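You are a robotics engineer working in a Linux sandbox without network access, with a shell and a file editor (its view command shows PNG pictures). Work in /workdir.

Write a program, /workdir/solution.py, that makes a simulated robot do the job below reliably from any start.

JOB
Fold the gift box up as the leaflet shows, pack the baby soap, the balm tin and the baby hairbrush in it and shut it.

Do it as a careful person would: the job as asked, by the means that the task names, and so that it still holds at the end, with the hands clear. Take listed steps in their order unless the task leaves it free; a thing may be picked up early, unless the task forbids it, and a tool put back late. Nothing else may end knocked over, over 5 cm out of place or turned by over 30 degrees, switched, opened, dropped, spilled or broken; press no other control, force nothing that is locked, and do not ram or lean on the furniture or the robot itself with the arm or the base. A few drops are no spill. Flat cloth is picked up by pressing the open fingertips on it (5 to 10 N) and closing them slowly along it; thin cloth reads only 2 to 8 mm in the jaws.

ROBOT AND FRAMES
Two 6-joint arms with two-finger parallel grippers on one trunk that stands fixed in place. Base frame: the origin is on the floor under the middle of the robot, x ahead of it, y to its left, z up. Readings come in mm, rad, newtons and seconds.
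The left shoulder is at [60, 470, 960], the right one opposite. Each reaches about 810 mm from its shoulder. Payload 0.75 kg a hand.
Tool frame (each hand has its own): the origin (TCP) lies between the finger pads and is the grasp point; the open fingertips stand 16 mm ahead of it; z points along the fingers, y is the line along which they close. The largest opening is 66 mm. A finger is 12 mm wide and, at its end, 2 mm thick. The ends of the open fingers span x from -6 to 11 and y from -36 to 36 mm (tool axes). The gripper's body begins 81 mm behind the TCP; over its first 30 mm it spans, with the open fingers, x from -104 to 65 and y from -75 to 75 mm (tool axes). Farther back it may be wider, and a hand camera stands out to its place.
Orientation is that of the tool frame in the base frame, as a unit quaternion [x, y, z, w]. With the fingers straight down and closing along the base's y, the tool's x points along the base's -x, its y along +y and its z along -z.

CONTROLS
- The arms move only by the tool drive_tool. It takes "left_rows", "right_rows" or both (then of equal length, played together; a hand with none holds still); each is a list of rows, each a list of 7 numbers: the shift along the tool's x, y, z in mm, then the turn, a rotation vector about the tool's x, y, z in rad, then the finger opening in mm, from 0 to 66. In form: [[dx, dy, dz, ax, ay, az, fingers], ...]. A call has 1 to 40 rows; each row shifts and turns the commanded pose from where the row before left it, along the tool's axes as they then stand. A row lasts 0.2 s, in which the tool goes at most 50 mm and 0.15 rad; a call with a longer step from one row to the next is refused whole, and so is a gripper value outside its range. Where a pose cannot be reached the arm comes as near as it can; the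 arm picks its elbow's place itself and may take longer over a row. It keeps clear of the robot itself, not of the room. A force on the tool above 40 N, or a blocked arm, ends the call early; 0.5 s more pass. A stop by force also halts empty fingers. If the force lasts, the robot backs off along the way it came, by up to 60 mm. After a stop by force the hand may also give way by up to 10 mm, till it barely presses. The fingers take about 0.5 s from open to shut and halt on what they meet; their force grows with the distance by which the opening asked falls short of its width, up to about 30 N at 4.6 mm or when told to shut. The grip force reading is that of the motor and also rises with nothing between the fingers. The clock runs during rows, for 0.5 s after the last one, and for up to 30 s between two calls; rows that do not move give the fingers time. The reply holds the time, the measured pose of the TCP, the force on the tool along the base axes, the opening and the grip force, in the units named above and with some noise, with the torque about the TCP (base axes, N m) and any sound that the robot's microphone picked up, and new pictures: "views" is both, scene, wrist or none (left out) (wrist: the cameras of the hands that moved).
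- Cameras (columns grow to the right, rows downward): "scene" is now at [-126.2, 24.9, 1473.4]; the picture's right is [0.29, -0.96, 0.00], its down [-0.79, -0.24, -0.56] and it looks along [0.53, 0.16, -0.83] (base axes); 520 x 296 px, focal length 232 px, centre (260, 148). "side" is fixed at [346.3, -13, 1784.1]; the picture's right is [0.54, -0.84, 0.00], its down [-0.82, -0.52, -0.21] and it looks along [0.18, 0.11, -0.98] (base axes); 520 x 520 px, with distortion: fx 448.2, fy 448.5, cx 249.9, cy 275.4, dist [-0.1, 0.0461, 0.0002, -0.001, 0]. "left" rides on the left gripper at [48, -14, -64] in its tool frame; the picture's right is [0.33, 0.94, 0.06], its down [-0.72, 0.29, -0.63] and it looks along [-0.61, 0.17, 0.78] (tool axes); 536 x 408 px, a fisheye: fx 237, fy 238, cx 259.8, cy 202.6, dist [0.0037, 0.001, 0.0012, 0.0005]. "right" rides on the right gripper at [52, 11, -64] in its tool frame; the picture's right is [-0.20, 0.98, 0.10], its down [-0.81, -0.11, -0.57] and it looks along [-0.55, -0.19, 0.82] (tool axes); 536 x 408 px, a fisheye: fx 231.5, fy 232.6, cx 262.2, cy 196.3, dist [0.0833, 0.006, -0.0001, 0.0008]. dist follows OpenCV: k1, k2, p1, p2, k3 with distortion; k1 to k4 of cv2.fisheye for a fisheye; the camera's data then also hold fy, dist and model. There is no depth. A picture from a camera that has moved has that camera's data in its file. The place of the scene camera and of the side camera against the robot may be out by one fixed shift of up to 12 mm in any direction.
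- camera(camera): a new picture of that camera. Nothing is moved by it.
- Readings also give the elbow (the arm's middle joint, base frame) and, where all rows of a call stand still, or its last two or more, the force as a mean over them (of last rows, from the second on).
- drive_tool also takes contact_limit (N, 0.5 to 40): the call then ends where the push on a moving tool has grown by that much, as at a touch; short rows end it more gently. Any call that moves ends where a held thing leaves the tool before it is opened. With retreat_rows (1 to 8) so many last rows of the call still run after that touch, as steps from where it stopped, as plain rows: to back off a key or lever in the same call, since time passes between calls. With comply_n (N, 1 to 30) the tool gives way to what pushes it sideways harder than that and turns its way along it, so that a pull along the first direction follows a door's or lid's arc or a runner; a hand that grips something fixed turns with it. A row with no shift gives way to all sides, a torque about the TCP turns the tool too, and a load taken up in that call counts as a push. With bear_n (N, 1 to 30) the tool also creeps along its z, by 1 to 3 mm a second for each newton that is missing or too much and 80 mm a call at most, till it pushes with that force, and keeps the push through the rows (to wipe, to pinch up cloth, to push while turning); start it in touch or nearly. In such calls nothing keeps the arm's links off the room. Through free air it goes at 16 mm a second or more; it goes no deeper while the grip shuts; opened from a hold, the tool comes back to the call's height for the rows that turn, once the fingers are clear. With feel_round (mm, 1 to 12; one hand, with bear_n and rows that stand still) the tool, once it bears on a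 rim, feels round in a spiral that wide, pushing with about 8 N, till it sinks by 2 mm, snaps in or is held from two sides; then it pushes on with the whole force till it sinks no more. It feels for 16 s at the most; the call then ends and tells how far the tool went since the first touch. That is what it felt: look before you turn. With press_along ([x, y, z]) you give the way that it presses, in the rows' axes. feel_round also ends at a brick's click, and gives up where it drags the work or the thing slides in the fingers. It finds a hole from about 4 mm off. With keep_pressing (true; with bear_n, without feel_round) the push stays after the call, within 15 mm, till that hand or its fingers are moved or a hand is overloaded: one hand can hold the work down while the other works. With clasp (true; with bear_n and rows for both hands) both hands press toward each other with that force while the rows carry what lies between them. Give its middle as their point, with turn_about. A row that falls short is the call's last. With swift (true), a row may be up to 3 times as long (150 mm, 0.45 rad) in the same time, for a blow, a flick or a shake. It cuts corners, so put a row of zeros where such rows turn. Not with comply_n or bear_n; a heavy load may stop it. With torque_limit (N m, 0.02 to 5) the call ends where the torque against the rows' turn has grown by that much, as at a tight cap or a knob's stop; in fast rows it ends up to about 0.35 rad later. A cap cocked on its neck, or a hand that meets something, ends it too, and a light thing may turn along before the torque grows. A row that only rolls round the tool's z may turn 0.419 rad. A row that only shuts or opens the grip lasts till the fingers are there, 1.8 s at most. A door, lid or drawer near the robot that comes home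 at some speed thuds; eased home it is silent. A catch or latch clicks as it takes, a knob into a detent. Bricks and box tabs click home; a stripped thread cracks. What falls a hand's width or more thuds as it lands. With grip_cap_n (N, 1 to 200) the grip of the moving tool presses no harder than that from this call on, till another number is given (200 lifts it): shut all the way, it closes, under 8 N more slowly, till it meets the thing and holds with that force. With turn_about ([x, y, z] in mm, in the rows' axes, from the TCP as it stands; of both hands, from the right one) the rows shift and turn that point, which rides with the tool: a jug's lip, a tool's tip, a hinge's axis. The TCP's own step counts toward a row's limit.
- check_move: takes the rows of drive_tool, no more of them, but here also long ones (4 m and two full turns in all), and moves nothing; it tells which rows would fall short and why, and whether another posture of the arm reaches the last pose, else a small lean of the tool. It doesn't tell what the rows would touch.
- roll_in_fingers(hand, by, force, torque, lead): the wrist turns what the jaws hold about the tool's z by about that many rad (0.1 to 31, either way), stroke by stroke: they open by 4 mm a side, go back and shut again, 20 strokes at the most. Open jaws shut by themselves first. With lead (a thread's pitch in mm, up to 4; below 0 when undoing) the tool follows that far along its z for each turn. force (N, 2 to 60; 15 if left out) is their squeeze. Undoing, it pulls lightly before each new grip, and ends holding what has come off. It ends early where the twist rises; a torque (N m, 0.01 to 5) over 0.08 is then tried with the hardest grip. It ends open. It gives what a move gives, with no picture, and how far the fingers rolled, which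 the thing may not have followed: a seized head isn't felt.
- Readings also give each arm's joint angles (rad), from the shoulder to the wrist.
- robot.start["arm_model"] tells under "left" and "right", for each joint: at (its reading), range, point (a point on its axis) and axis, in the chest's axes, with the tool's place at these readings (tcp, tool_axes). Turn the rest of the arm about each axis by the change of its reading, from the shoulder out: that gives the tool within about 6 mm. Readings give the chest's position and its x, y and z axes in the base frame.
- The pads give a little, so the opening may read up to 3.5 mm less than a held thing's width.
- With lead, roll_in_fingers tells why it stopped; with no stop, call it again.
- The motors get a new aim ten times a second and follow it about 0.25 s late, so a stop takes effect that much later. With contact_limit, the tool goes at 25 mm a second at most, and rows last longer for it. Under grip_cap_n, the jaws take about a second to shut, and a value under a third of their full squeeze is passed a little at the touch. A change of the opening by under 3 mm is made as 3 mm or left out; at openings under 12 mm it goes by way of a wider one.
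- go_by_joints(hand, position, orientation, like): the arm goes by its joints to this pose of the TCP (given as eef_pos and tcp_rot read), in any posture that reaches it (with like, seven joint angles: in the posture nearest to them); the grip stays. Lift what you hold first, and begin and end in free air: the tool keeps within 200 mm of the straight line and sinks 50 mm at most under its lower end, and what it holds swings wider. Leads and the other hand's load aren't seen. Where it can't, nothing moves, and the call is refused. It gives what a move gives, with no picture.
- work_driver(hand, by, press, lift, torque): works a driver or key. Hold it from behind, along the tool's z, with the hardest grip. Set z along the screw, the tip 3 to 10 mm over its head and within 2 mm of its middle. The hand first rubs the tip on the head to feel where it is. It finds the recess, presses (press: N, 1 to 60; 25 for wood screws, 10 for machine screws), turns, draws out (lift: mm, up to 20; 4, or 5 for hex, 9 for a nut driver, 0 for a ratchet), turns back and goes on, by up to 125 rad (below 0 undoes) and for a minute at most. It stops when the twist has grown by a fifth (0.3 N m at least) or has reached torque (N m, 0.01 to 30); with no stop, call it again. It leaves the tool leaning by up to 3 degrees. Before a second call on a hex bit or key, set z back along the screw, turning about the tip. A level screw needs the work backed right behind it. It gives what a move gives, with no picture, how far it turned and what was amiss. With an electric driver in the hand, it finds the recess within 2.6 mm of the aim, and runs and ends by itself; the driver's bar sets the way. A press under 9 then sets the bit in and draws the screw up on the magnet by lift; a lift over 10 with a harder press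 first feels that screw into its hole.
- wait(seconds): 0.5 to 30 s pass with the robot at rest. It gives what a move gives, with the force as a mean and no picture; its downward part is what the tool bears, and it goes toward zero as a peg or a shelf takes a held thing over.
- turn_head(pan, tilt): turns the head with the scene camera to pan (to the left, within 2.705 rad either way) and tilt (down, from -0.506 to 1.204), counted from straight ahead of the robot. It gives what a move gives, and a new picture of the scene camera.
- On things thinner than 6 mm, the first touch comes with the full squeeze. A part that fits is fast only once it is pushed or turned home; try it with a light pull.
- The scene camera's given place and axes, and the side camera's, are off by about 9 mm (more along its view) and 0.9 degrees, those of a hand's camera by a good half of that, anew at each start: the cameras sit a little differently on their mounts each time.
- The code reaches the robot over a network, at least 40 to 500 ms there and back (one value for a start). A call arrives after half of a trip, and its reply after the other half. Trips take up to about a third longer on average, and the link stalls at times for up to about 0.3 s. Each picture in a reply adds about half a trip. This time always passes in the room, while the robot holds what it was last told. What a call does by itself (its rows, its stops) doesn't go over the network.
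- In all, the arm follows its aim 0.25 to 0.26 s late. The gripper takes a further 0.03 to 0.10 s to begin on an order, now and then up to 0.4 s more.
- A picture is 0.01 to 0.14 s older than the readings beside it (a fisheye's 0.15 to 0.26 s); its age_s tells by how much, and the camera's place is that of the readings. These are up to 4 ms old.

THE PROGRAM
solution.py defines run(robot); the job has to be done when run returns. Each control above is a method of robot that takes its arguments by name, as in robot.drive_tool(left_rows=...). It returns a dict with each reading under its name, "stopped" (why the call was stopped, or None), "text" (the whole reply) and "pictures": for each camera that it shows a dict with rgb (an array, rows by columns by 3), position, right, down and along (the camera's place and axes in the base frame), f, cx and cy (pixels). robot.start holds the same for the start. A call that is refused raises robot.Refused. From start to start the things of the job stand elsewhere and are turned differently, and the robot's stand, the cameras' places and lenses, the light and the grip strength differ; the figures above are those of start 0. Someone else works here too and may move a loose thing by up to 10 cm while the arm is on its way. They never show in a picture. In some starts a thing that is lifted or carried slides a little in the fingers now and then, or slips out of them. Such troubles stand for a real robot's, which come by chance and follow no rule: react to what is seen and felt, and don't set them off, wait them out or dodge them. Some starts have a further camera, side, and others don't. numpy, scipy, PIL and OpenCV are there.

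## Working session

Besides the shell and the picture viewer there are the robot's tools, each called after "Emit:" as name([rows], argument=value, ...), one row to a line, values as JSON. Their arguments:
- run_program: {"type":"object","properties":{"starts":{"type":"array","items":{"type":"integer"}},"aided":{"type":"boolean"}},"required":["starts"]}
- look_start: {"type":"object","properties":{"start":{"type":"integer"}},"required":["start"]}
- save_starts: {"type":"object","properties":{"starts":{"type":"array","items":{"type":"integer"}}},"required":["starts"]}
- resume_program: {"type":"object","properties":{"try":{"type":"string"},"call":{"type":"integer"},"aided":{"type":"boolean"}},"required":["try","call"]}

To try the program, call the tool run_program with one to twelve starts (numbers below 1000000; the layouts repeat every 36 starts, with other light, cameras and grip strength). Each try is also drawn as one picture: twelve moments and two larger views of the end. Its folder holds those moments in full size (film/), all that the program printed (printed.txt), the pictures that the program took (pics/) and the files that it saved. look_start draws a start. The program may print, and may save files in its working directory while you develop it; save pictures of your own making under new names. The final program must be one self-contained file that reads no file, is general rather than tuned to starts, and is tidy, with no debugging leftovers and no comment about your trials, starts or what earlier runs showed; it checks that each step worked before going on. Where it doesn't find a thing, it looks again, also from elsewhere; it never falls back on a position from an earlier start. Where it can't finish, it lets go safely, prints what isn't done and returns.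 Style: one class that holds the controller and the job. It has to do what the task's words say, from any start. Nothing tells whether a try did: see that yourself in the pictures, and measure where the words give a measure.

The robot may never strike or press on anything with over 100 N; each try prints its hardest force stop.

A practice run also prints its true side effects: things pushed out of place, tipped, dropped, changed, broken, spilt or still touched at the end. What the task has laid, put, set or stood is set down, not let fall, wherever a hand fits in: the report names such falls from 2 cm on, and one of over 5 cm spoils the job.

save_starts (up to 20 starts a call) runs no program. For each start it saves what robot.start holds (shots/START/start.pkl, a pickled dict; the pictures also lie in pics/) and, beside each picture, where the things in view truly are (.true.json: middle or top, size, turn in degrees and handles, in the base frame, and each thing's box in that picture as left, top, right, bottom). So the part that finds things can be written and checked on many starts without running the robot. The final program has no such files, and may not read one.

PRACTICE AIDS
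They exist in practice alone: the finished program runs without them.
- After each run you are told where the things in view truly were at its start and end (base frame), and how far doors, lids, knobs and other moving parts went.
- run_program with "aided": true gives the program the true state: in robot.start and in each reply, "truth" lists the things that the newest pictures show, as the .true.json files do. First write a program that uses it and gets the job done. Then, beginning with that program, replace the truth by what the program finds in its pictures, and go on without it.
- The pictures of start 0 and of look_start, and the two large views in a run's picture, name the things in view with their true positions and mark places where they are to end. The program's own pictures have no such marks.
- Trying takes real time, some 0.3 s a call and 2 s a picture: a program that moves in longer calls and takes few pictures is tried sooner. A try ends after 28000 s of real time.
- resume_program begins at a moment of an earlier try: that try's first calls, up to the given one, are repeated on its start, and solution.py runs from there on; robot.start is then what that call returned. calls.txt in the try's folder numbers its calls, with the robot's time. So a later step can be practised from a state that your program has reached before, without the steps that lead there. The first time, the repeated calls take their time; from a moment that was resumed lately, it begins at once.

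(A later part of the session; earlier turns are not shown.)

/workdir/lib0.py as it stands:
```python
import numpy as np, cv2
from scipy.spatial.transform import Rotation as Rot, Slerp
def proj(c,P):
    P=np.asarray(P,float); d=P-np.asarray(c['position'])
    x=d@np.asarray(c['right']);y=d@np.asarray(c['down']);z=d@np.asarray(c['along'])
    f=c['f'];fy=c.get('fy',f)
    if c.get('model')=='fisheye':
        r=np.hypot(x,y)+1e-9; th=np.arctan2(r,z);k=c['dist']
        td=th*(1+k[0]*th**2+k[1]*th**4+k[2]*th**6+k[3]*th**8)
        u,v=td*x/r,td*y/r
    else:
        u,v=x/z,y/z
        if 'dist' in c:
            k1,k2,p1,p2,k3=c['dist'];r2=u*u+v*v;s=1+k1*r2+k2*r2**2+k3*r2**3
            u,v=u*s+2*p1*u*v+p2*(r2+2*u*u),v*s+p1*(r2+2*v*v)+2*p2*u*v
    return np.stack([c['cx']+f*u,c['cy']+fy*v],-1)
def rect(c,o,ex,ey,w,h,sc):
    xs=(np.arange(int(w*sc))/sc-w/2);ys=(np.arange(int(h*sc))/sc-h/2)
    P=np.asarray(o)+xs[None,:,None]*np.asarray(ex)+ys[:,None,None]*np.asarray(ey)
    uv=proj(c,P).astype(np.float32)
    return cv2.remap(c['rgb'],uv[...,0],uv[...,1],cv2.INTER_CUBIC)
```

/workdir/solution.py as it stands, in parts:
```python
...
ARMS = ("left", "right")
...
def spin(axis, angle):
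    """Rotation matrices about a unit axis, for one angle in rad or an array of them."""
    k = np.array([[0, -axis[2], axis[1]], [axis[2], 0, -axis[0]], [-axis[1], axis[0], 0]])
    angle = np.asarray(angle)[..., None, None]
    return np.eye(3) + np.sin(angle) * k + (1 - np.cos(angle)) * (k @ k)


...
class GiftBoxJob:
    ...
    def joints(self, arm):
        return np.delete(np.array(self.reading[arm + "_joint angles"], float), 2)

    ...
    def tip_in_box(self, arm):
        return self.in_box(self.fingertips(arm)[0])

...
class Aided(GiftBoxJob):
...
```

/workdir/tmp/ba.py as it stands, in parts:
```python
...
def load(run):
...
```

```bash
cd /workdir && cat x.py vis.py cal.py; cat show.py
```

```text
def run(robot):
    j=Aided(robot,('020','s1'))
    try:
        j.fold_flat_panel('left side',150); j.look('s2')
        for n in ('left front ear','right front ear','left back ear','right back ear'):
            j.fold_ear(n); j.look(n)
    finally: j.save()
from scipy.spatial import cKDTree
from scipy.ndimage import map_coordinates
from scipy.optimize import least_squares
CARD=1.0
def sym(h): return h+[(-x,y) for x,y in h[::-1]]
def mirror(p): return [(-x,y) for x,y in p[::-1]]
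SIDE=[(86.5,-88.2),(135.5,-88.2),(135.5,88.2),(86.5,88.2)]
FEAR=[(90.5,-147.3),(123.5,-147.3),(133.6,-127.4),(133.6,-88.2),(90.5,-88.2)]
BEAR=[(90.5,88.2),(133.6,88.2),(133.6,126.1),(123.5,146.1),(90.5,146.1)]
WING=[(82,147.5),(96.6,153.7),(108.8,167.3),(122.8,192.9),(122.8,292.6),(82,309)]
# name: parent, hinge point, hinge axis, outline
PANELS={
 'base':(None,None,None,sym([(86.5,-91.6),(86.5,91.5)])),
 'sideR':('base',(86.5,0),(0,-1),SIDE),'sideL':('base',(-86.5,0),(0,1),mirror(SIDE)),
 'fearR':('sideR',(0,-88.2),(-1,0),FEAR),'fearL':('sideL',(0,-88.2),(-1,0),mirror(FEAR)),
 'bearR':('sideR',(0,88.2),(1,0),BEAR),'bearL':('sideL',(0,88.2),(1,0),mirror(BEAR)),
 'front':('base',(0,-91.6),(-1,0),sym([(87.5,-140.7),(87.5,-91.6)])),
 'top':('front',(0,-140.7),(-1,0),sym([(84,-147.5),(84,-140.7)])),
 'inner':('top',(0,-147.5),(-1,0),sym([(29.8,-193.6),(31.8,-196.5),(63.3,-196.5),(65.3,-193.6),(80.8,-193.6),(83.6,-147.5)])),
 'back':('base',(0,91.5),(1,0),sym([(87.5,91.5),(87.5,140.5)])),
 'lid':('back',(0,140.5),(1,0),sym([(82,140.5),(82,315.9)])),
 'wingR':('lid',(82,0),(0,-1),WING),'wingL':('lid',(-82,0),(0,1),mirror(WING)),
 'flap':('lid',(0,313.8),(1,0),sym([(77.8,313.8),(65.1,356)])),
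}
def to_pixels(c,d):
    x,y,z=d[...,0],d[...,1],d[...,2]
    if c.get('model')=='fisheye':
        r=np.hypot(x,y)+1e-9;t=np.arctan2(r,z);k=c['dist'];t2=t*t
        s=t*(1+t2*(k[0]+t2*(k[1]+t2*(k[2]+t2*k[3]))))/r
        u,v=x*s,y*s
    else:
        z=np.maximum(z,1e-3);u,v=x/z,y/z
        if 'dist' in c:
            k1,k2,p1,p2,k3=c['dist'];r2=u*u+v*v;s=1+k1*r2+k2*r2**2+k3*r2**3
            u,v=u*s+2*p1*u*v+p2*(r2+2*u*u),v*s+p1*(r2+2*v*v)+2*p2*u*v
    return np.stack([c['cx']+c['f']*u,c['cy']+c.get('fy',c['f'])*v],-1)
def to_rays(c,px):
    m=(np.asarray(px,float)-[c['cx'],c['cy']])/[c['f'],c.get('fy',c['f'])]
    if c.get('model')=='fisheye':
        r=np.linalg.norm(m,axis=-1)+1e-9;t=r.copy();k=c['dist']
        for _ in range(12):
            t2=t*t;t=0.5*t+0.5*r/(1+t2*(k[0]+t2*(k[1]+t2*(k[2]+t2*k[3]))))
        return np.concatenate([m*(np.sin(t)/r)[...,None],np.cos(t)[...,None]],-1)
    d=np.concatenate([m,np.ones_like(m[...,:1])],-1)
    if 'dist' in c:
        for _ in range(8): d[...,:2]+=(px-to_pixels(c,d))/c['f']
    return d/np.linalg.norm(d,axis=-1,keepdims=True)
def card_edges(c,step=3):
    im=cv2.GaussianBlur(c['rgb'].astype(np.float32),(0,0),0.7)
    r,g=im[...,0],im[...,1]
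    m=cv2.morphologyEx(((g-r)/(g+r+20)>0.17).astype(np.uint8),cv2.MORPH_OPEN,np.ones((3,3)))
    P=[];N=[]
    for k in cv2.findContours(m,cv2.RETR_LIST,cv2.CHAIN_APPROX_NONE)[0]:
        k=k[:,0].astype(float)
        if len(k)<30: continue
        t=np.roll(k,-3,0)-np.roll(k,3,0);t/=np.linalg.norm(t,axis=1)[:,None]+1e-9
        P.append(k[::step]);N.append(np.c_[-t[:,1],t[:,0]][::step])
    if not P: return np.zeros((0,2)),np.zeros((0,2)),m
    P=np.vstack(P);N=np.vstack(N);t=np.arange(-4,5.01,.5)
    S=P[:,None]+t[:,None]*N[:,None]
    a=map_coordinates(r,[S[...,1],S[...,0]],order=1)
    d=np.maximum(a[:,2:]-a[:,:-2],0);w=np.maximum(d-0.6*d.max(1,keepdims=True),0)+1e-9
    off=(w*t[1:-1]).sum(1)/w.sum(1)
    out=a[:,-4:].min(1);ins=a[:,:3].mean(1)
    ok=(out>55)&(out>1.5*ins+15)&(ins>0.01)&(abs(off)<3)
    return (P+(off[:,None]-0.3)*N)[ok],N[ok],m
def panel_frames(pose,ang):
    F={'base':(rz(pose[3]),np.array(pose[:3],float))}
    for n,(par,hp,ax,_) in PANELS.items():
        if par:
            R,p=F[par];a=np.radians(ang.get(n,0.));A=rx(a*ax[0]) if ax[0] else ry(a*ax[1]);h=np.array([*hp,0.])
            F[n]=(R@A,p+R@(h-A@h))
    return F
NAMES=list(PANELS)
def _edges():
    E=[];S=[]
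    for i,n in enumerate(NAMES):
        o=np.array(PANELS[n][3],float)
        for j,z in enumerate((-CARD/2,CARD/2)):
            for a,b in zip(o,np.roll(o,-1,0)):
                k=int(np.ceil(np.linalg.norm(b-a)/3))
                S+=[(len(E),t,2*i+j) for t in np.arange(k)/k]
                E.append((i,*a,z,*b,z))
    return np.array(E),np.array(S)
EDGES,SAMPLES=_edges()
def edge_ends(pose,ang):
    F=panel_frames(pose,ang);i=EDGES[:,0].astype(int)
    R=np.array([F[n][0] for n in NAMES])[i];p=np.array([F[n][1] for n in NAMES])[i]
    return np.einsum('nij,nj->ni',R,EDGES[:,1:4])+p,np.einsum('nij,nj->ni',R,EDGES[:,4:7])+p
def silhouette(c,cp,cR,A,B):
    e=SAMPLES[:,0].astype(int);D=(B-A)[e];P=A[e]+SAMPLES[:,1:2]*D
    d=(P-cp)@cR;u=to_pixels(c,d).clip(-3000,3000)
    h,w=c['rgb'].shape[:2];m=np.zeros((h*2,w*2),np.uint8)
    cut=np.flatnonzero(np.diff(SAMPLES[:,2]))+1
    loops=np.split(np.round((u*2+.5)*16).astype(np.int32),cut)
    for a,b in zip(loops[::2],loops[1::2]):
        for l in (a,b,(a+b)//2): cv2.fillPoly(m,[l],1,shift=4)
    D=D/np.linalg.norm(D,axis=1)[:,None]
    u=to_pixels(c,d+1.5*D@cR);t=to_pixels(c,d+2*D@cR)-u;n=np.c_[-t[:,1],t[:,0]]/(np.linalg.norm(t,axis=1)[:,None]+1e-9)
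    ok=(d[:,2]>0.1*np.linalg.norm(d,axis=1))&(u[:,0]>3)&(u[:,0]<w-4)&(u[:,1]>3)&(u[:,1]<h-4)
    u,n,e=u[ok],n[ok],e[ok]
    at=lambda s:m[tuple(np.round((u+s*n)*2+.5).astype(int).T[::-1])]>0
    a,b=at(1.0)|at(3),at(-1.0)|at(-3)
    n=np.where(a[:,None],-n,n);ok=a!=b
    return u[ok],n[ok],e[ok],m
def match(c,cp,cR,A,B,gate):
    u,n,e,_=silhouette(c,cp,cR,A,B)
    if len(u)==0 or len(c['px'])==0: return np.zeros(0,int),np.zeros(0,int)
    k=gate*1.5
    d,i=cKDTree(np.c_[u,k*n]).query(np.c_[c['px'],k*c['nr']])
    ok=np.flatnonzero(d<gate)
    return ok,e[i[ok]]
def edge_residual(c,cp,cR,A,B,m):
    n=np.cross(A[m[1]]-cp,B[m[1]]-cp);n/=np.linalg.norm(n,axis=1)[:,None]
    return c['f']*((n@cR)*c['rays'][m[0]]).sum(1)
def prepare(c):
    c=dict(c);c['px'],c['nr'],c['mask']=card_edges(c);c['rays']=to_rays(c,c['px'])
    c['R']=Rot.from_matrix(np.c_[c['right'],c['down'],c['along']]).as_matrix();c['p']=np.array(c['position'],float)
    return c
def expm(v): return Rot.from_rotvec(v).as_matrix()
CAL= {392: {'pose': [392.1988, 60.3413, 737.3333, 0.0814], 'left': ([1.194, 0.517, -0.347, -4.076, -4.006, -8.056], [-15.16, -1.46, -0.03]), 'right': ([-0.116, 0.116, -0.193, 0.51, 2.107, -0.624], [6.06, -0.44, -0.33])}, 457: {'pose': [457.1119, 95.026, 739.6667, 0.2429], 'left': ([0.337, 0.262, -0.215, -1.657, 0.982, -1.315], [1.41, 0.04, 0.35]), 'right': ([-0.739, 0.263, -0.19, 3.353, 3.686, -0.512], [13.19, -4.06, 0.85])}, 440: {'pose': [439.8616, 76.144, 745.6667, -0.4249], 'left': ([0.271, 0.205, 0.075, -0.806, -1.428, -3.548], [-2.67, 1.11, 1.57]), 'right': ([-0.024, -0.276, -0.191, 0.523, 1.002, 1.645], [2.59, -0.12, -1.93])}}
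import sys,pickle,glob
from lib0 import *
# usage: show.py run cam [first last step] ; rectified crop round the box for side cam
run=sorted(glob.glob(f'runs/{sys.argv[1]}*'))[-1];L=pickle.load(open(run+'/log.pkl','rb'));cams=sys.argv[2].split(',')
I=[];b=None
for i,e in enumerate(L):
    for t in e['r'].get('truth') or []:
        if t['name']=='gift box': b=t['centre']
    for cam in cams:
        c=e['r'].get('pictures',{}).get(cam)
        if c is None or i==0: continue
        im=c['rgb']
        if cam in('side','scene'):
            u=proj(c,np.array(b)+[0,0,30]);w=105 if cam=='side' else 70
            im=cv2.warpAffine(im,np.array([[200/w,0,200-u[0]*200/w],[0,200/w,152-u[1]*200/w]]),(400,304),flags=cv2.INTER_CUBIC)
        else: im=cv2.resize(im[::-1,::-1],(400,304),interpolation=cv2.INTER_AREA)
        im=(255*(im[:,:,::-1]/255.)**.75).astype(np.uint8).copy();cv2.putText(im,f"{i} {e['tag']}",(3,14),0,.5,(0,255,255),1);I.append(im)
if len(sys.argv)>3: I=eval('I['+sys.argv[3]+']')
I+=[I[0]*0]*(-len(I)%4) if len(I)>4 else []
cv2.imwrite('tmp/a.png',np.vstack([np.hstack(I[i:i+4]) for i in range(0,len(I),4)]))
```

```bash
cd /workdir && cat tmp/fg.py tmp/ba2.py; ls tmp runs; ls runs/025_start32 runs/025_start32/pics | head -50
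```

```text
import sys,pickle,os
for f in('dev','kin','vis'): exec(open(f+'.py').read())
np.set_printoptions(precision=2)
def dark_edges(rgb):
    v=cv2.GaussianBlur(rgb.astype(np.float32).max(2),(0,0),0.7)
    m=cv2.morphologyEx((v<62).astype(np.uint8),cv2.MORPH_OPEN,np.ones((3,3)))
    P=[];N=[]
    for k in cv2.findContours(m,cv2.RETR_LIST,cv2.CHAIN_APPROX_NONE)[0]:
        k=k[:,0].astype(float)
        if len(k)<100: continue
        t=np.roll(k,-3,0)-np.roll(k,3,0);t/=np.linalg.norm(t,axis=1)[:,None]+1e-9
        P.append(k[::2]);N.append(np.c_[-t[:,1],t[:,0]][::2])
    P=np.vstack(P);N=np.vstack(N);t=np.arange(-4,5.01,.5)
    S=P[:,None]+t[:,None]*N[:,None];a=map_coordinates(v,[S[...,1],S[...,0]],order=1)
    d=np.maximum(a[:,2:]-a[:,:-2],0);w=np.maximum(d-0.6*d.max(1,keepdims=True),0)+1e-9
    off=(w*t[1:-1]).sum(1)/w.sum(1);ok=(a[:,-4:].min(1)>a[:,:3].mean(1)+40)&(abs(off)<3)
    return (P+(off[:,None]-.3)*N)[ok],N[ok]
def lines(s,g):
    x0,x1,yi,yo,a0,a1,b0,b1,c0,c1=s;A=[];B=[]
    for sg in(1,-1):
        T=np.array([[x0,yi,16],[x1,yi,16],[x1,yo,16],[x0,yo,16]]);D=np.array([[a0,b0,-1],[a1,b1,-1],[a1,c1,-1],[a0,c0,-1]])*35
        for i in range(4):
            for a,b in((T[i],T[i]+D[i]),(T[i],T[(i+1)%4])):
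                A.append((a+[0,g/2,0])*[1,sg,1]);B.append((b+[0,g/2,0])*[1,sg,1])
    return np.array(A),np.array(B)
def fmatch(c,p,R,A,B,gate):
    U=[];Nn=[];E=[]
    for f in(0,8):
        Vs=np.vstack([A[f:f+8],B[f:f+8]])-p
        for e in range(f,f+8):
            n=unit(np.cross(A[e]-p,B[e]-p));d=Vs@n
            if d.min()<-1e-3 and d.max()>1e-3: continue
            if d.max()>1e-3: n=-n
            k=int(np.linalg.norm(B[e]-A[e]))+1;P=A[e]+((np.arange(k)+.5)/k)[:,None]*(B[e]-A[e])
            u=to_pixels(c,(P-p)@R);v=to_pixels(c,(P+.1*n-p)@R)-u
            U.append(u);Nn.append(v/np.linalg.norm(v,axis=1)[:,None]);E+=[e]*k
    U=np.vstack(U);Nn=np.vstack(Nn);E=np.array(E);k=gate*2
    d,i=cKDTree(np.c_[c['px'],k*c['nr']]).query(np.c_[U,k*Nn]);ok=d<gate
    return i[ok],E[ok]
C=[]
for st in sorted(map(int,os.listdir('shots'))):
    d=pickle.load(open(f'shots/{st}/start.pkl','rb'))
    for h in H:
        c=dict(d['pictures'][h]);c['px'],c['nr']=dark_edges(c['rgb']);c['rays']=to_rays(c,c['px']);R=Rot.from_quat(d[h+'_tcp_rot']).as_matrix()
        c['p0']=R.T@(c['position']-d[h+'_eef_pos']);c['R']=R.T@np.c_[c['right'],c['down'],c['along']];c['x']=np.zeros(6);c['id']=(st,h);C.append(c)
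s=np.array([-2.5,9.5,0,2,-.5,.2,.07,.07,.42,.42])
cam=lambda c,x:(c['p0']+x[:3],expm(np.radians(x[3:]))@c['R'])
sig=np.array([5,5,5,.4,.4,.4])*2
for it,gate in enumerate((60,50,35,20,10,6,5,5,4,4,4)):
    A,B=lines(s,66)
    Hh=np.diag(1/np.array([3,3,.01,.3]+[.2]*6)**2);gg=0;rr=[]
    for c in C:
        m=c['m']=fmatch(c,*cam(c,c['x']),A,B,gate)
        f=lambda x,A=A,B=B:np.r_[edge_residual(c,*cam(c,x),A,B,m),x/sig]
        r=least_squares(f,c['x'],loss='cauchy',f_scale=gate/5);c['x']=r.x;r=r.fun;c['r']=r
        w=1/(1+(r/(gate/5))**2);w[-6:]=1
        Jc=np.array([(f(c['x']+e*.01)-r)/.01 for e in np.eye(6)]).T;Jx=np.array([(f(c['x'],*lines(s+e*.001,66))-r)/.001 for e in np.eye(10)]).T
        Ci=np.linalg.inv(Jc.T@(w[:,None]*Jc));Wx=Jx.T@(w[:,None]*Jc)
        Hh=Hh+Jx.T@(w[:,None]*Jx)-Wx@Ci@Wx.T;gg=gg+Jx.T@(w*r)-Wx@Ci@Jc.T@(w*r)
    if it>=2: s=s-np.linalg.solve(Hh,gg)
print(s.round(3).tolist(),np.median([np.median(abs(c['r'])) for c in C]))
Xs=np.array([c['x'] for c in C]);print(Xs.mean(0),Xs.std(0),sorted(len(c['m'][0]) for c in C)[::6])
print(np.std([c['R'].T@c['x'][:3] for c in C],0))
for c in C:
    if c['id'][0] in(26,32,6): print(c['id'],c['x'],len(c['m'][0]))
import sys,pickle
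for f in('dev','kin','vis'): exec(open(f+'.py').read())
out=pickle.load(open('tmp/ba.pkl','rb'))
def grav(h,q):
    p,R,P,Ax=fk(h,q,True)
    ms=[(0.8,P[1]+(P[2]-P[1])*0.7,1),(0.73,(P[2]+P[3])/2,2),(0.75,p+R@[-20,0,-115],5)]
    return np.array([sum(Ax[j]@np.cross((c-P[j])/1000,[0,0,-9.8*m]) for m,c,k in ms if j<=k) for j in range(6)])
G={'off':(6,3),'mp':(3,4),'mr':(3,.4),'base':(3,10),'tilt':(2,1),'sag':(6,.5),'lash':(6,.5),'len':(3,3),'gain':(6,2),'sin':(12,1),'tA':(3,10),'tB':(3,10),'tC':(3,10),'tD':(3,10),'rD':(2,2),'rB':(2,2),'poff':(5,3)}
def fit(h,V,use):
    def un(x):
        d={k:np.zeros(n) for k,(n,s) in G.items()};i=0
        for k in use: d[k]=x[i:i+G[k][0]];i+=G[k][0]
        return d
    sig=np.concatenate([[G[k][1]]*G[k][0] for k in use])
    def err(x):
        d=un(x);E=[]
        for c in V:
            q=c['q']
            dq=d['off']+d['sag']*c['tau']+d['lash']*np.sign(c['qc']-q)+d['gain']*(q-V[0]['q'])+d['sin'][:6]*np.sin(q)+d['sin'][6:]*np.cos(q)
            p,R,P,Ax=fk(h,q+np.radians(dq),True)
            p=p+d['len'][0]*unit(P[2]-P[1])+d['len'][1]*unit(P[3]-P[2])+d['len'][2]*Ax[1]
            fr=lambda y,z:np.c_[np.cross(y,z),y,z]
            g=SIGN[h];p=p+fr(Ax[1],Z)@d['tA']+fr(Ax[2],g*Ax[3])@d['tB']+fr(Ax[4],g*Ax[3])@d['tC']+fr(Ax[4],g*Ax[5])@d['tD']+np.radians(d['poff'])@np.cross(Ax[:5],p-P[:5])
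            R=expm(np.radians(d['rD'][0]*np.cross(Ax[4],Ax[5])+d['rD'][1]*np.cross(Ax[4],Ax[3])+d['rB'][0]*np.cross(Ax[2],Ax[3])+d['rB'][1]*np.cross(Ax[0],Ax[1])))@R
            T=expm(np.radians([*d['tilt'],0]));p=P[0]+T@(p-P[0])+d['base'];R=T@R
            E.append(np.r_[p+R@(c['mp']+d['mp'])-c['fp'],np.degrees(rv(R@expm(np.radians(d['mr']))@c['mR']@c['fR'].T))])
        return np.array(E)
    W=np.array([c['W'] for c in V])
    r=least_squares(lambda x:np.r_[np.einsum('nij,nj->ni',W,err(x)).ravel(),x/sig],np.zeros(len(sig)))
    return r.cost,un(r.x),err(r.x)
for run,(pose,VV) in out.items():
  for h in H:
    V=[c for c in VV[h] if len(c['m'][0])>60]
    for c in V:
        c['tau']=grav(h,c['q']);C=np.linalg.inv(c['J'].T@c['J'])*1+np.diag([.3]*3+[.05]*3)**2;c['W']=np.linalg.cholesky(np.linalg.inv(C)).T
    b=['off','mp','mr']+sys.argv[1:]
    c,d,e=fit(h,V,b);print(run,h,len(V),round(c),e.std(0),{k:d[k] for k in b})
    print('     ',{k:round(fit(h,V,b+[k])[0]) for k in G if k not in b})
runs:
004_start2
005_start26
006_start26
006_start32
006_start6
007_start32
008_start26
009_start26
009_start35
010_start26
011_start6
012_start6
013_start6
014_start6
015_start6
016_start6
017_start6
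018_start32
018_start6
019_start32
020_start32
021_start32
022_start32
023_start32
024_start32
025_start32

tmp:
a.png
an.py
b.png
ba.pkl
ba.py
ba2.py
ba3.py
ba4.py
ba5.py
cams.pkl
fg.py
fr.py
g.py
id.py
k.py
l.py
log.pkl
m.py
o.py
o.txt
t.py
top.py
top2.py
val.py
z.py
runs/025_start32:
calls.txt
film
film.png
log.pkl
pics
printed.txt
solution.py

runs/025_start32/pics:
055_side.json
055_side.png
072_right.json
072_right.png
074_right.json
074_right.png
077_right.json
077_right.png
079_right.json
079_right.png
081_right.json
081_right.png
084_right.json
084_right.png
086_right.json
086_right.png
088_right.json
088_right.png
104_right.json
104_right.png
109_scene.json
109_scene.png
110_side.json
110_side.png
128_right.json
128_right.png
133_scene.json
133_scene.png
134_side.json
134_side.png
```

```bash
cd /workdir && cat runs/025_start32/printed.txt; cat runs/025_start32/calls.txt | tail -40; python3 -c "
import cv2,numpy as np
I=[cv2.imread('runs/025_start32/pics/'+n) for n in ('110_side.png','134_side.png','128_right.png')]
I=[cv2.resize(i[100:360,100:360],(520,520)) for i in I[:2]]+[cv2.resize(I[2],(683,520))]
cv2.imwrite('tmp/a.png',np.hstack(I))"
```

```text
6.634738560009742 right [-86.5 -70.    0. ] [ 0.12  0.53 -0.84] [ 50.   -35.     2.67] [ 0.14 -0.21 -0.97]
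#13 edge r:m(1,-1,1) F(-16,-2,9) l:m(-0,2,0) F(6,2,25) 
#15 0 0.0 49 r:m(-0,-1,-3) F(-14,1,-2) l:m(1,2,0) F(7,2,29) Lside=6 
#17 5 0.1 49 r:m(-1,0,-3) F(-13,-0,-5) l:m(1,2,0) F(8,2,28) Lside=11 
#19 10 0.2 49 r:m(-1,0,-1) F(-14,-1,-2) l:m(1,2,0) F(7,2,24) Lside=19 
#21 18 0.2 49 r:m(-1,-0,-4) F(-15,-2,-3) l:m(1,2,0) F(9,0,21) Lside=22 
#23 22 0.3 48 r:m(-1,-1,-2) F(-17,-3,-0) l:m(1,2,0) F(8,-1,21) Lside=28 
#25 28 0.3 49 r:m(4,0,5) F(-12,-0,4) l:m(1,2,0) F(8,-2,23) Lside=50 
#27 ajar r:m(1,-1,0) F(3,1,-2) l:m(1,2,0) F(-1,4,26) Lside=22 
#40 end r:m(-1,-2,-2) F(-15,-7,14) l:m(1,2,-1) F(-1,2,23) Lbackear=-32 Lfrontear=-32 Lside=148 
#45 s2 Lbackear=-16 Lfrontear=-16 Lside=82 
== mark s2 45
0.5876365702479338 right [ 0.18  0.18 -0.97] [ 0.  50.   1.5] [ 0.  0. -1.]
#60 ear r:m(-21,32,1) F(-0,-1,2) l:m(5,5,0) F(-1,4,25) Lbackear=-7 Lfrontear=172 Lside=57 box(6,4,0,0,t0)
#65 left front ear Lbackear=-10 Lfrontear=93 Lside=65 box(6,4,0,0,t0)
== mark left front ear 65
Traceback (most recent call last):
  File "solution.py", line 605, in run
    j.fold_ear(n); j.look(n)
    ~~~~~~~~~~^^^
  File "solution.py", line 541, in fold_ear
    _, arm, ways, hold = self.plan_ear(name)
    ^^^^^^^^^^^^^^^^^^
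ValueError: not enough values to unpack (expected 4, got 1)
69 106.2 s drive_tool
70 106.6 s camera
71 108.5 s drive_tool
72 109.6 s drive_tool
73 111.1 s drive_tool
74 112.8 s drive_tool
75 114.3 s drive_tool
76 115.8 s drive_tool
77 117.3 s drive_tool
78 118.7 s drive_tool
79 120.2 s drive_tool
80 121.7 s drive_tool
81 123.2 s drive_tool
82 124.3 s drive_tool
83 124.7 s camera
84 127.8 s drive_tool
85 129.4 s drive_tool
86 132.2 s drive_tool
87 132.6 s camera
88 133.1 s camera
89 137.3 s drive_tool
90 139.6 s drive_tool
91 141.2 s drive_tool
92 142.2 s drive_tool
93 143.3 s drive_tool
94 145.0 s drive_tool
95 150.7 s drive_tool
96 151.8 s drive_tool
97 153.5 s drive_tool
98 156.8 s drive_tool
99 158.3 s drive_tool
100 159.8 s drive_tool
101 161.3 s drive_tool
102 162.4 s drive_tool
103 163.0 s camera
104 165.7 s drive_tool
105 167.4 s drive_tool
106 169.9 s drive_tool
107 170.3 s camera
108 170.8 s camera
```

View /workdir/tmp/a.png

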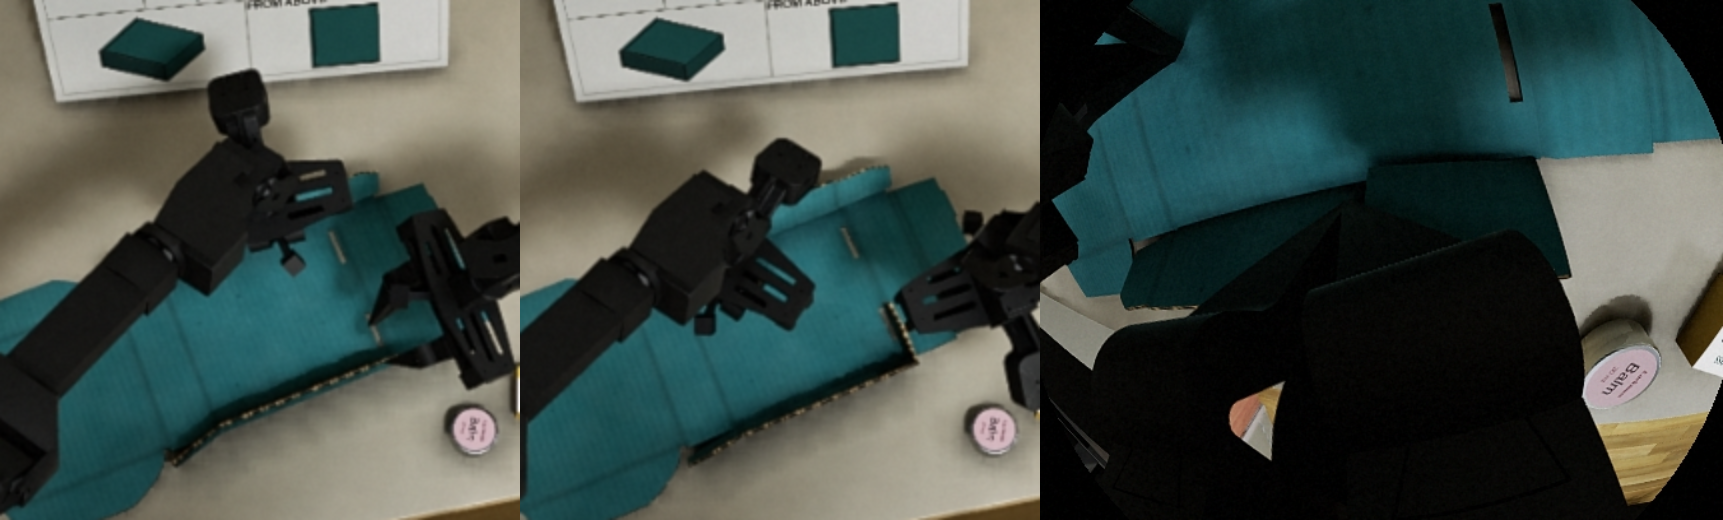

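View /workdir/runs/025_start32/film.png

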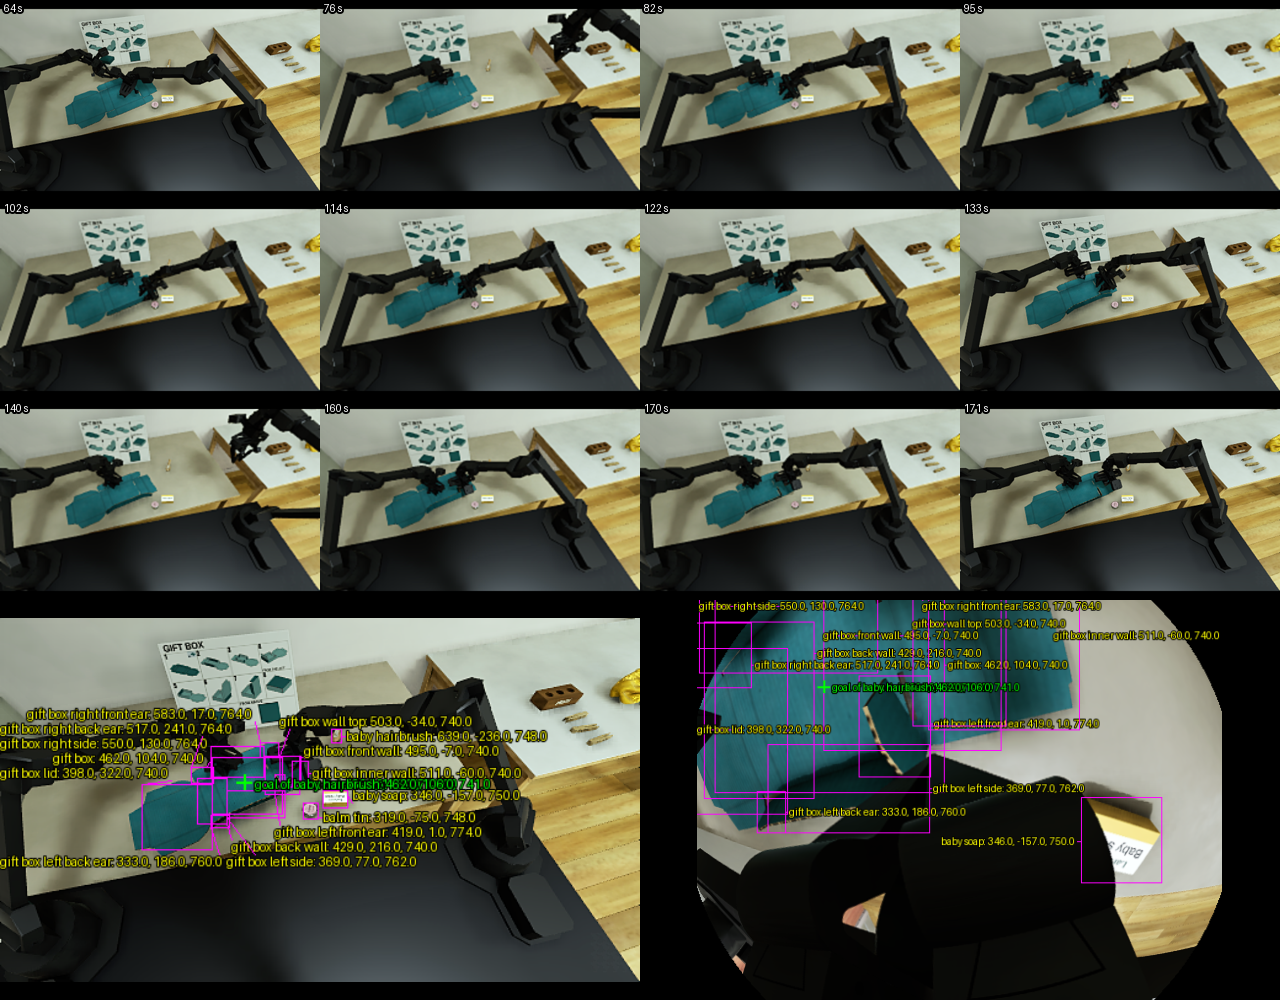

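```bash
cd /workdir && export OMP_NUM_THREADS=1 && cat > tmp/tr.py <<'E'
import sys,pickle,glob
exec(open('/workdir/solution.py').read())
L=pickle.load(open(glob.glob(f'/workdir/runs/{sys.argv[1]}*')[0]+'/log.pkl','rb'))
class R: start=L[0]['r'];Refused=Exception
j=Aided(R,(sys.argv[1],sys.argv[2]))
for i in range(int(sys.argv[3]),min(len(L),int(sys.argv[4]))):
    if 'left_joint angles' not in L[i]['r']: continue
    j.reading=L[i]['r'];Rz=spin(Z,j.pose[3])
    print(i,L[i]['tag'],*[f"{a[0]} {j.tip_in_box(a).round(1)} F{(np.array(j.reading[a+'_force'])@Rz).round(0)}" for a in ARMS],j.joints('right'))
E
python3 tmp/tr.py 025 s2 46 66
```

```text
46 drive_tool l [ 52.  -31.   65.8] F[ 0.  1. -2.] r [-329.6 -441.7  329.8] F[1. 0. 1.] [ 0.23 -0.56  2.01  0.02  1.59 -0.02]
47 drive_tool l [ 3.4 52.3 68.4] F[ 3. -2. -1.] r [-330.1 -441.6  329.8] F[2. 1. 1.] [ 0.23 -0.56  2.01  0.02  1.59 -0.02]
48 drive_tool l [ 2.5 53.7  8.5] F[ 0. -1.  0.] r [-330.1 -441.6  329.8] F[2. 1. 1.] [ 0.23 -0.56  2.01  0.02  1.59 -0.02]
49 drive_tool l [ 2.4 49.6  9.2] F[-2.  3.  1.] r [-330.1 -441.6  329.8] F[2. 0. 1.] [ 0.23 -0.56  2.01  0.02  1.59 -0.02]
50 drive_tool l [-0.1 49.3  8.5] F[ 1. -1.  0.] r [-330.1 -441.6  329.8] F[ 1. -0.  2.] [ 0.23 -0.56  2.01  0.02  1.59 -0.02]
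51 drive_tool l [-0.8 51.1  2. ] F[-2.  4. 25.] r [-330.1 -441.6  329.8] F[2. 1. 1.] [ 0.23 -0.56  2.01  0.02  1.59 -0.02]
52 drive_tool l [-1.1 50.9  2. ] F[-2.  2. 23.] r [-122.1 -108.4   67.8] F[-2. -3.  0.] [ 0.98  0.58  1.55 -0.02  0.68 -2.48]
53 drive_tool l [-1.1 50.9  2. ] F[-2.  3. 23.] r [-117.8 -110.8   72.9] F[ 1. -0. -2.] [ 0.97  0.58  1.55 -0.02  0.68 -2.47]
54 drive_tool l [-0.8 50.5  2. ] F[-3.  2. 23.] r [-118.5 -111.1   22.4] F[1. 1. 1.] [ 0.97  0.67  1.57 -0.02  0.57 -2.48]
55 drive_tool l [-0.8 50.5  2. ] F[-2.  4. 20.] r [ -59.  -105.8   32.9] F[-7. -5.  3.] [ 0.9   0.8   1.27  0.01  0.75 -2.56]
56 drive_tool l [-0.  51.1  2. ] F[-2.  3. 22.] r [-52.8 -93.   33.6] F[-8. -7.  3.] [ 0.92  0.84  1.18 -0.01  0.8  -2.53]
57 drive_tool l [ 3.6 53.5  2. ] F[-1.  5. 24.] r [-43.9 -89.2  32.1] F[-12. -15.   9.] [ 0.92  0.89  1.1  -0.03  0.84 -2.5 ]
58 drive_tool l [ 5.5 54.9  2. ] F[-2.  7. 23.] r [-40.8 -84.4  33.1] F[-10. -20.  11.] [ 0.93  0.9   1.08 -0.04  0.84 -2.46]
59 drive_tool l [ 5.3 55.2  2. ] F[-1.  4. 25.] r [-83.3 -25.6  31.6] F[-0. -1.  2.] [ 1.04  0.9   1.08 -0.02  0.81 -2.44]
61 drive_tool l [ 5.5 54.9  2. ] F[ 0.  3. 23.] r [ -71.1 -117.8   27.7] F[ 3.  2. -2.] [ 0.9   0.76  1.38  0.02  0.69 -2.57]
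62 drive_tool l [ 5.5 54.9  2. ] F[ 1.  4. 24.] r [ -72.  -117.6   83.2] F[ 0.  0. -1.] [ 0.9   0.66  1.35  0.01  0.81 -2.57]
63 drive_tool l [ 5.7 57.4 67.4] F[ 0. -0. -2.] r [ -72.3 -117.8   83.1] F[-0.  1. -2.] [ 0.9   0.66  1.35  0.01  0.81 -2.57]
```

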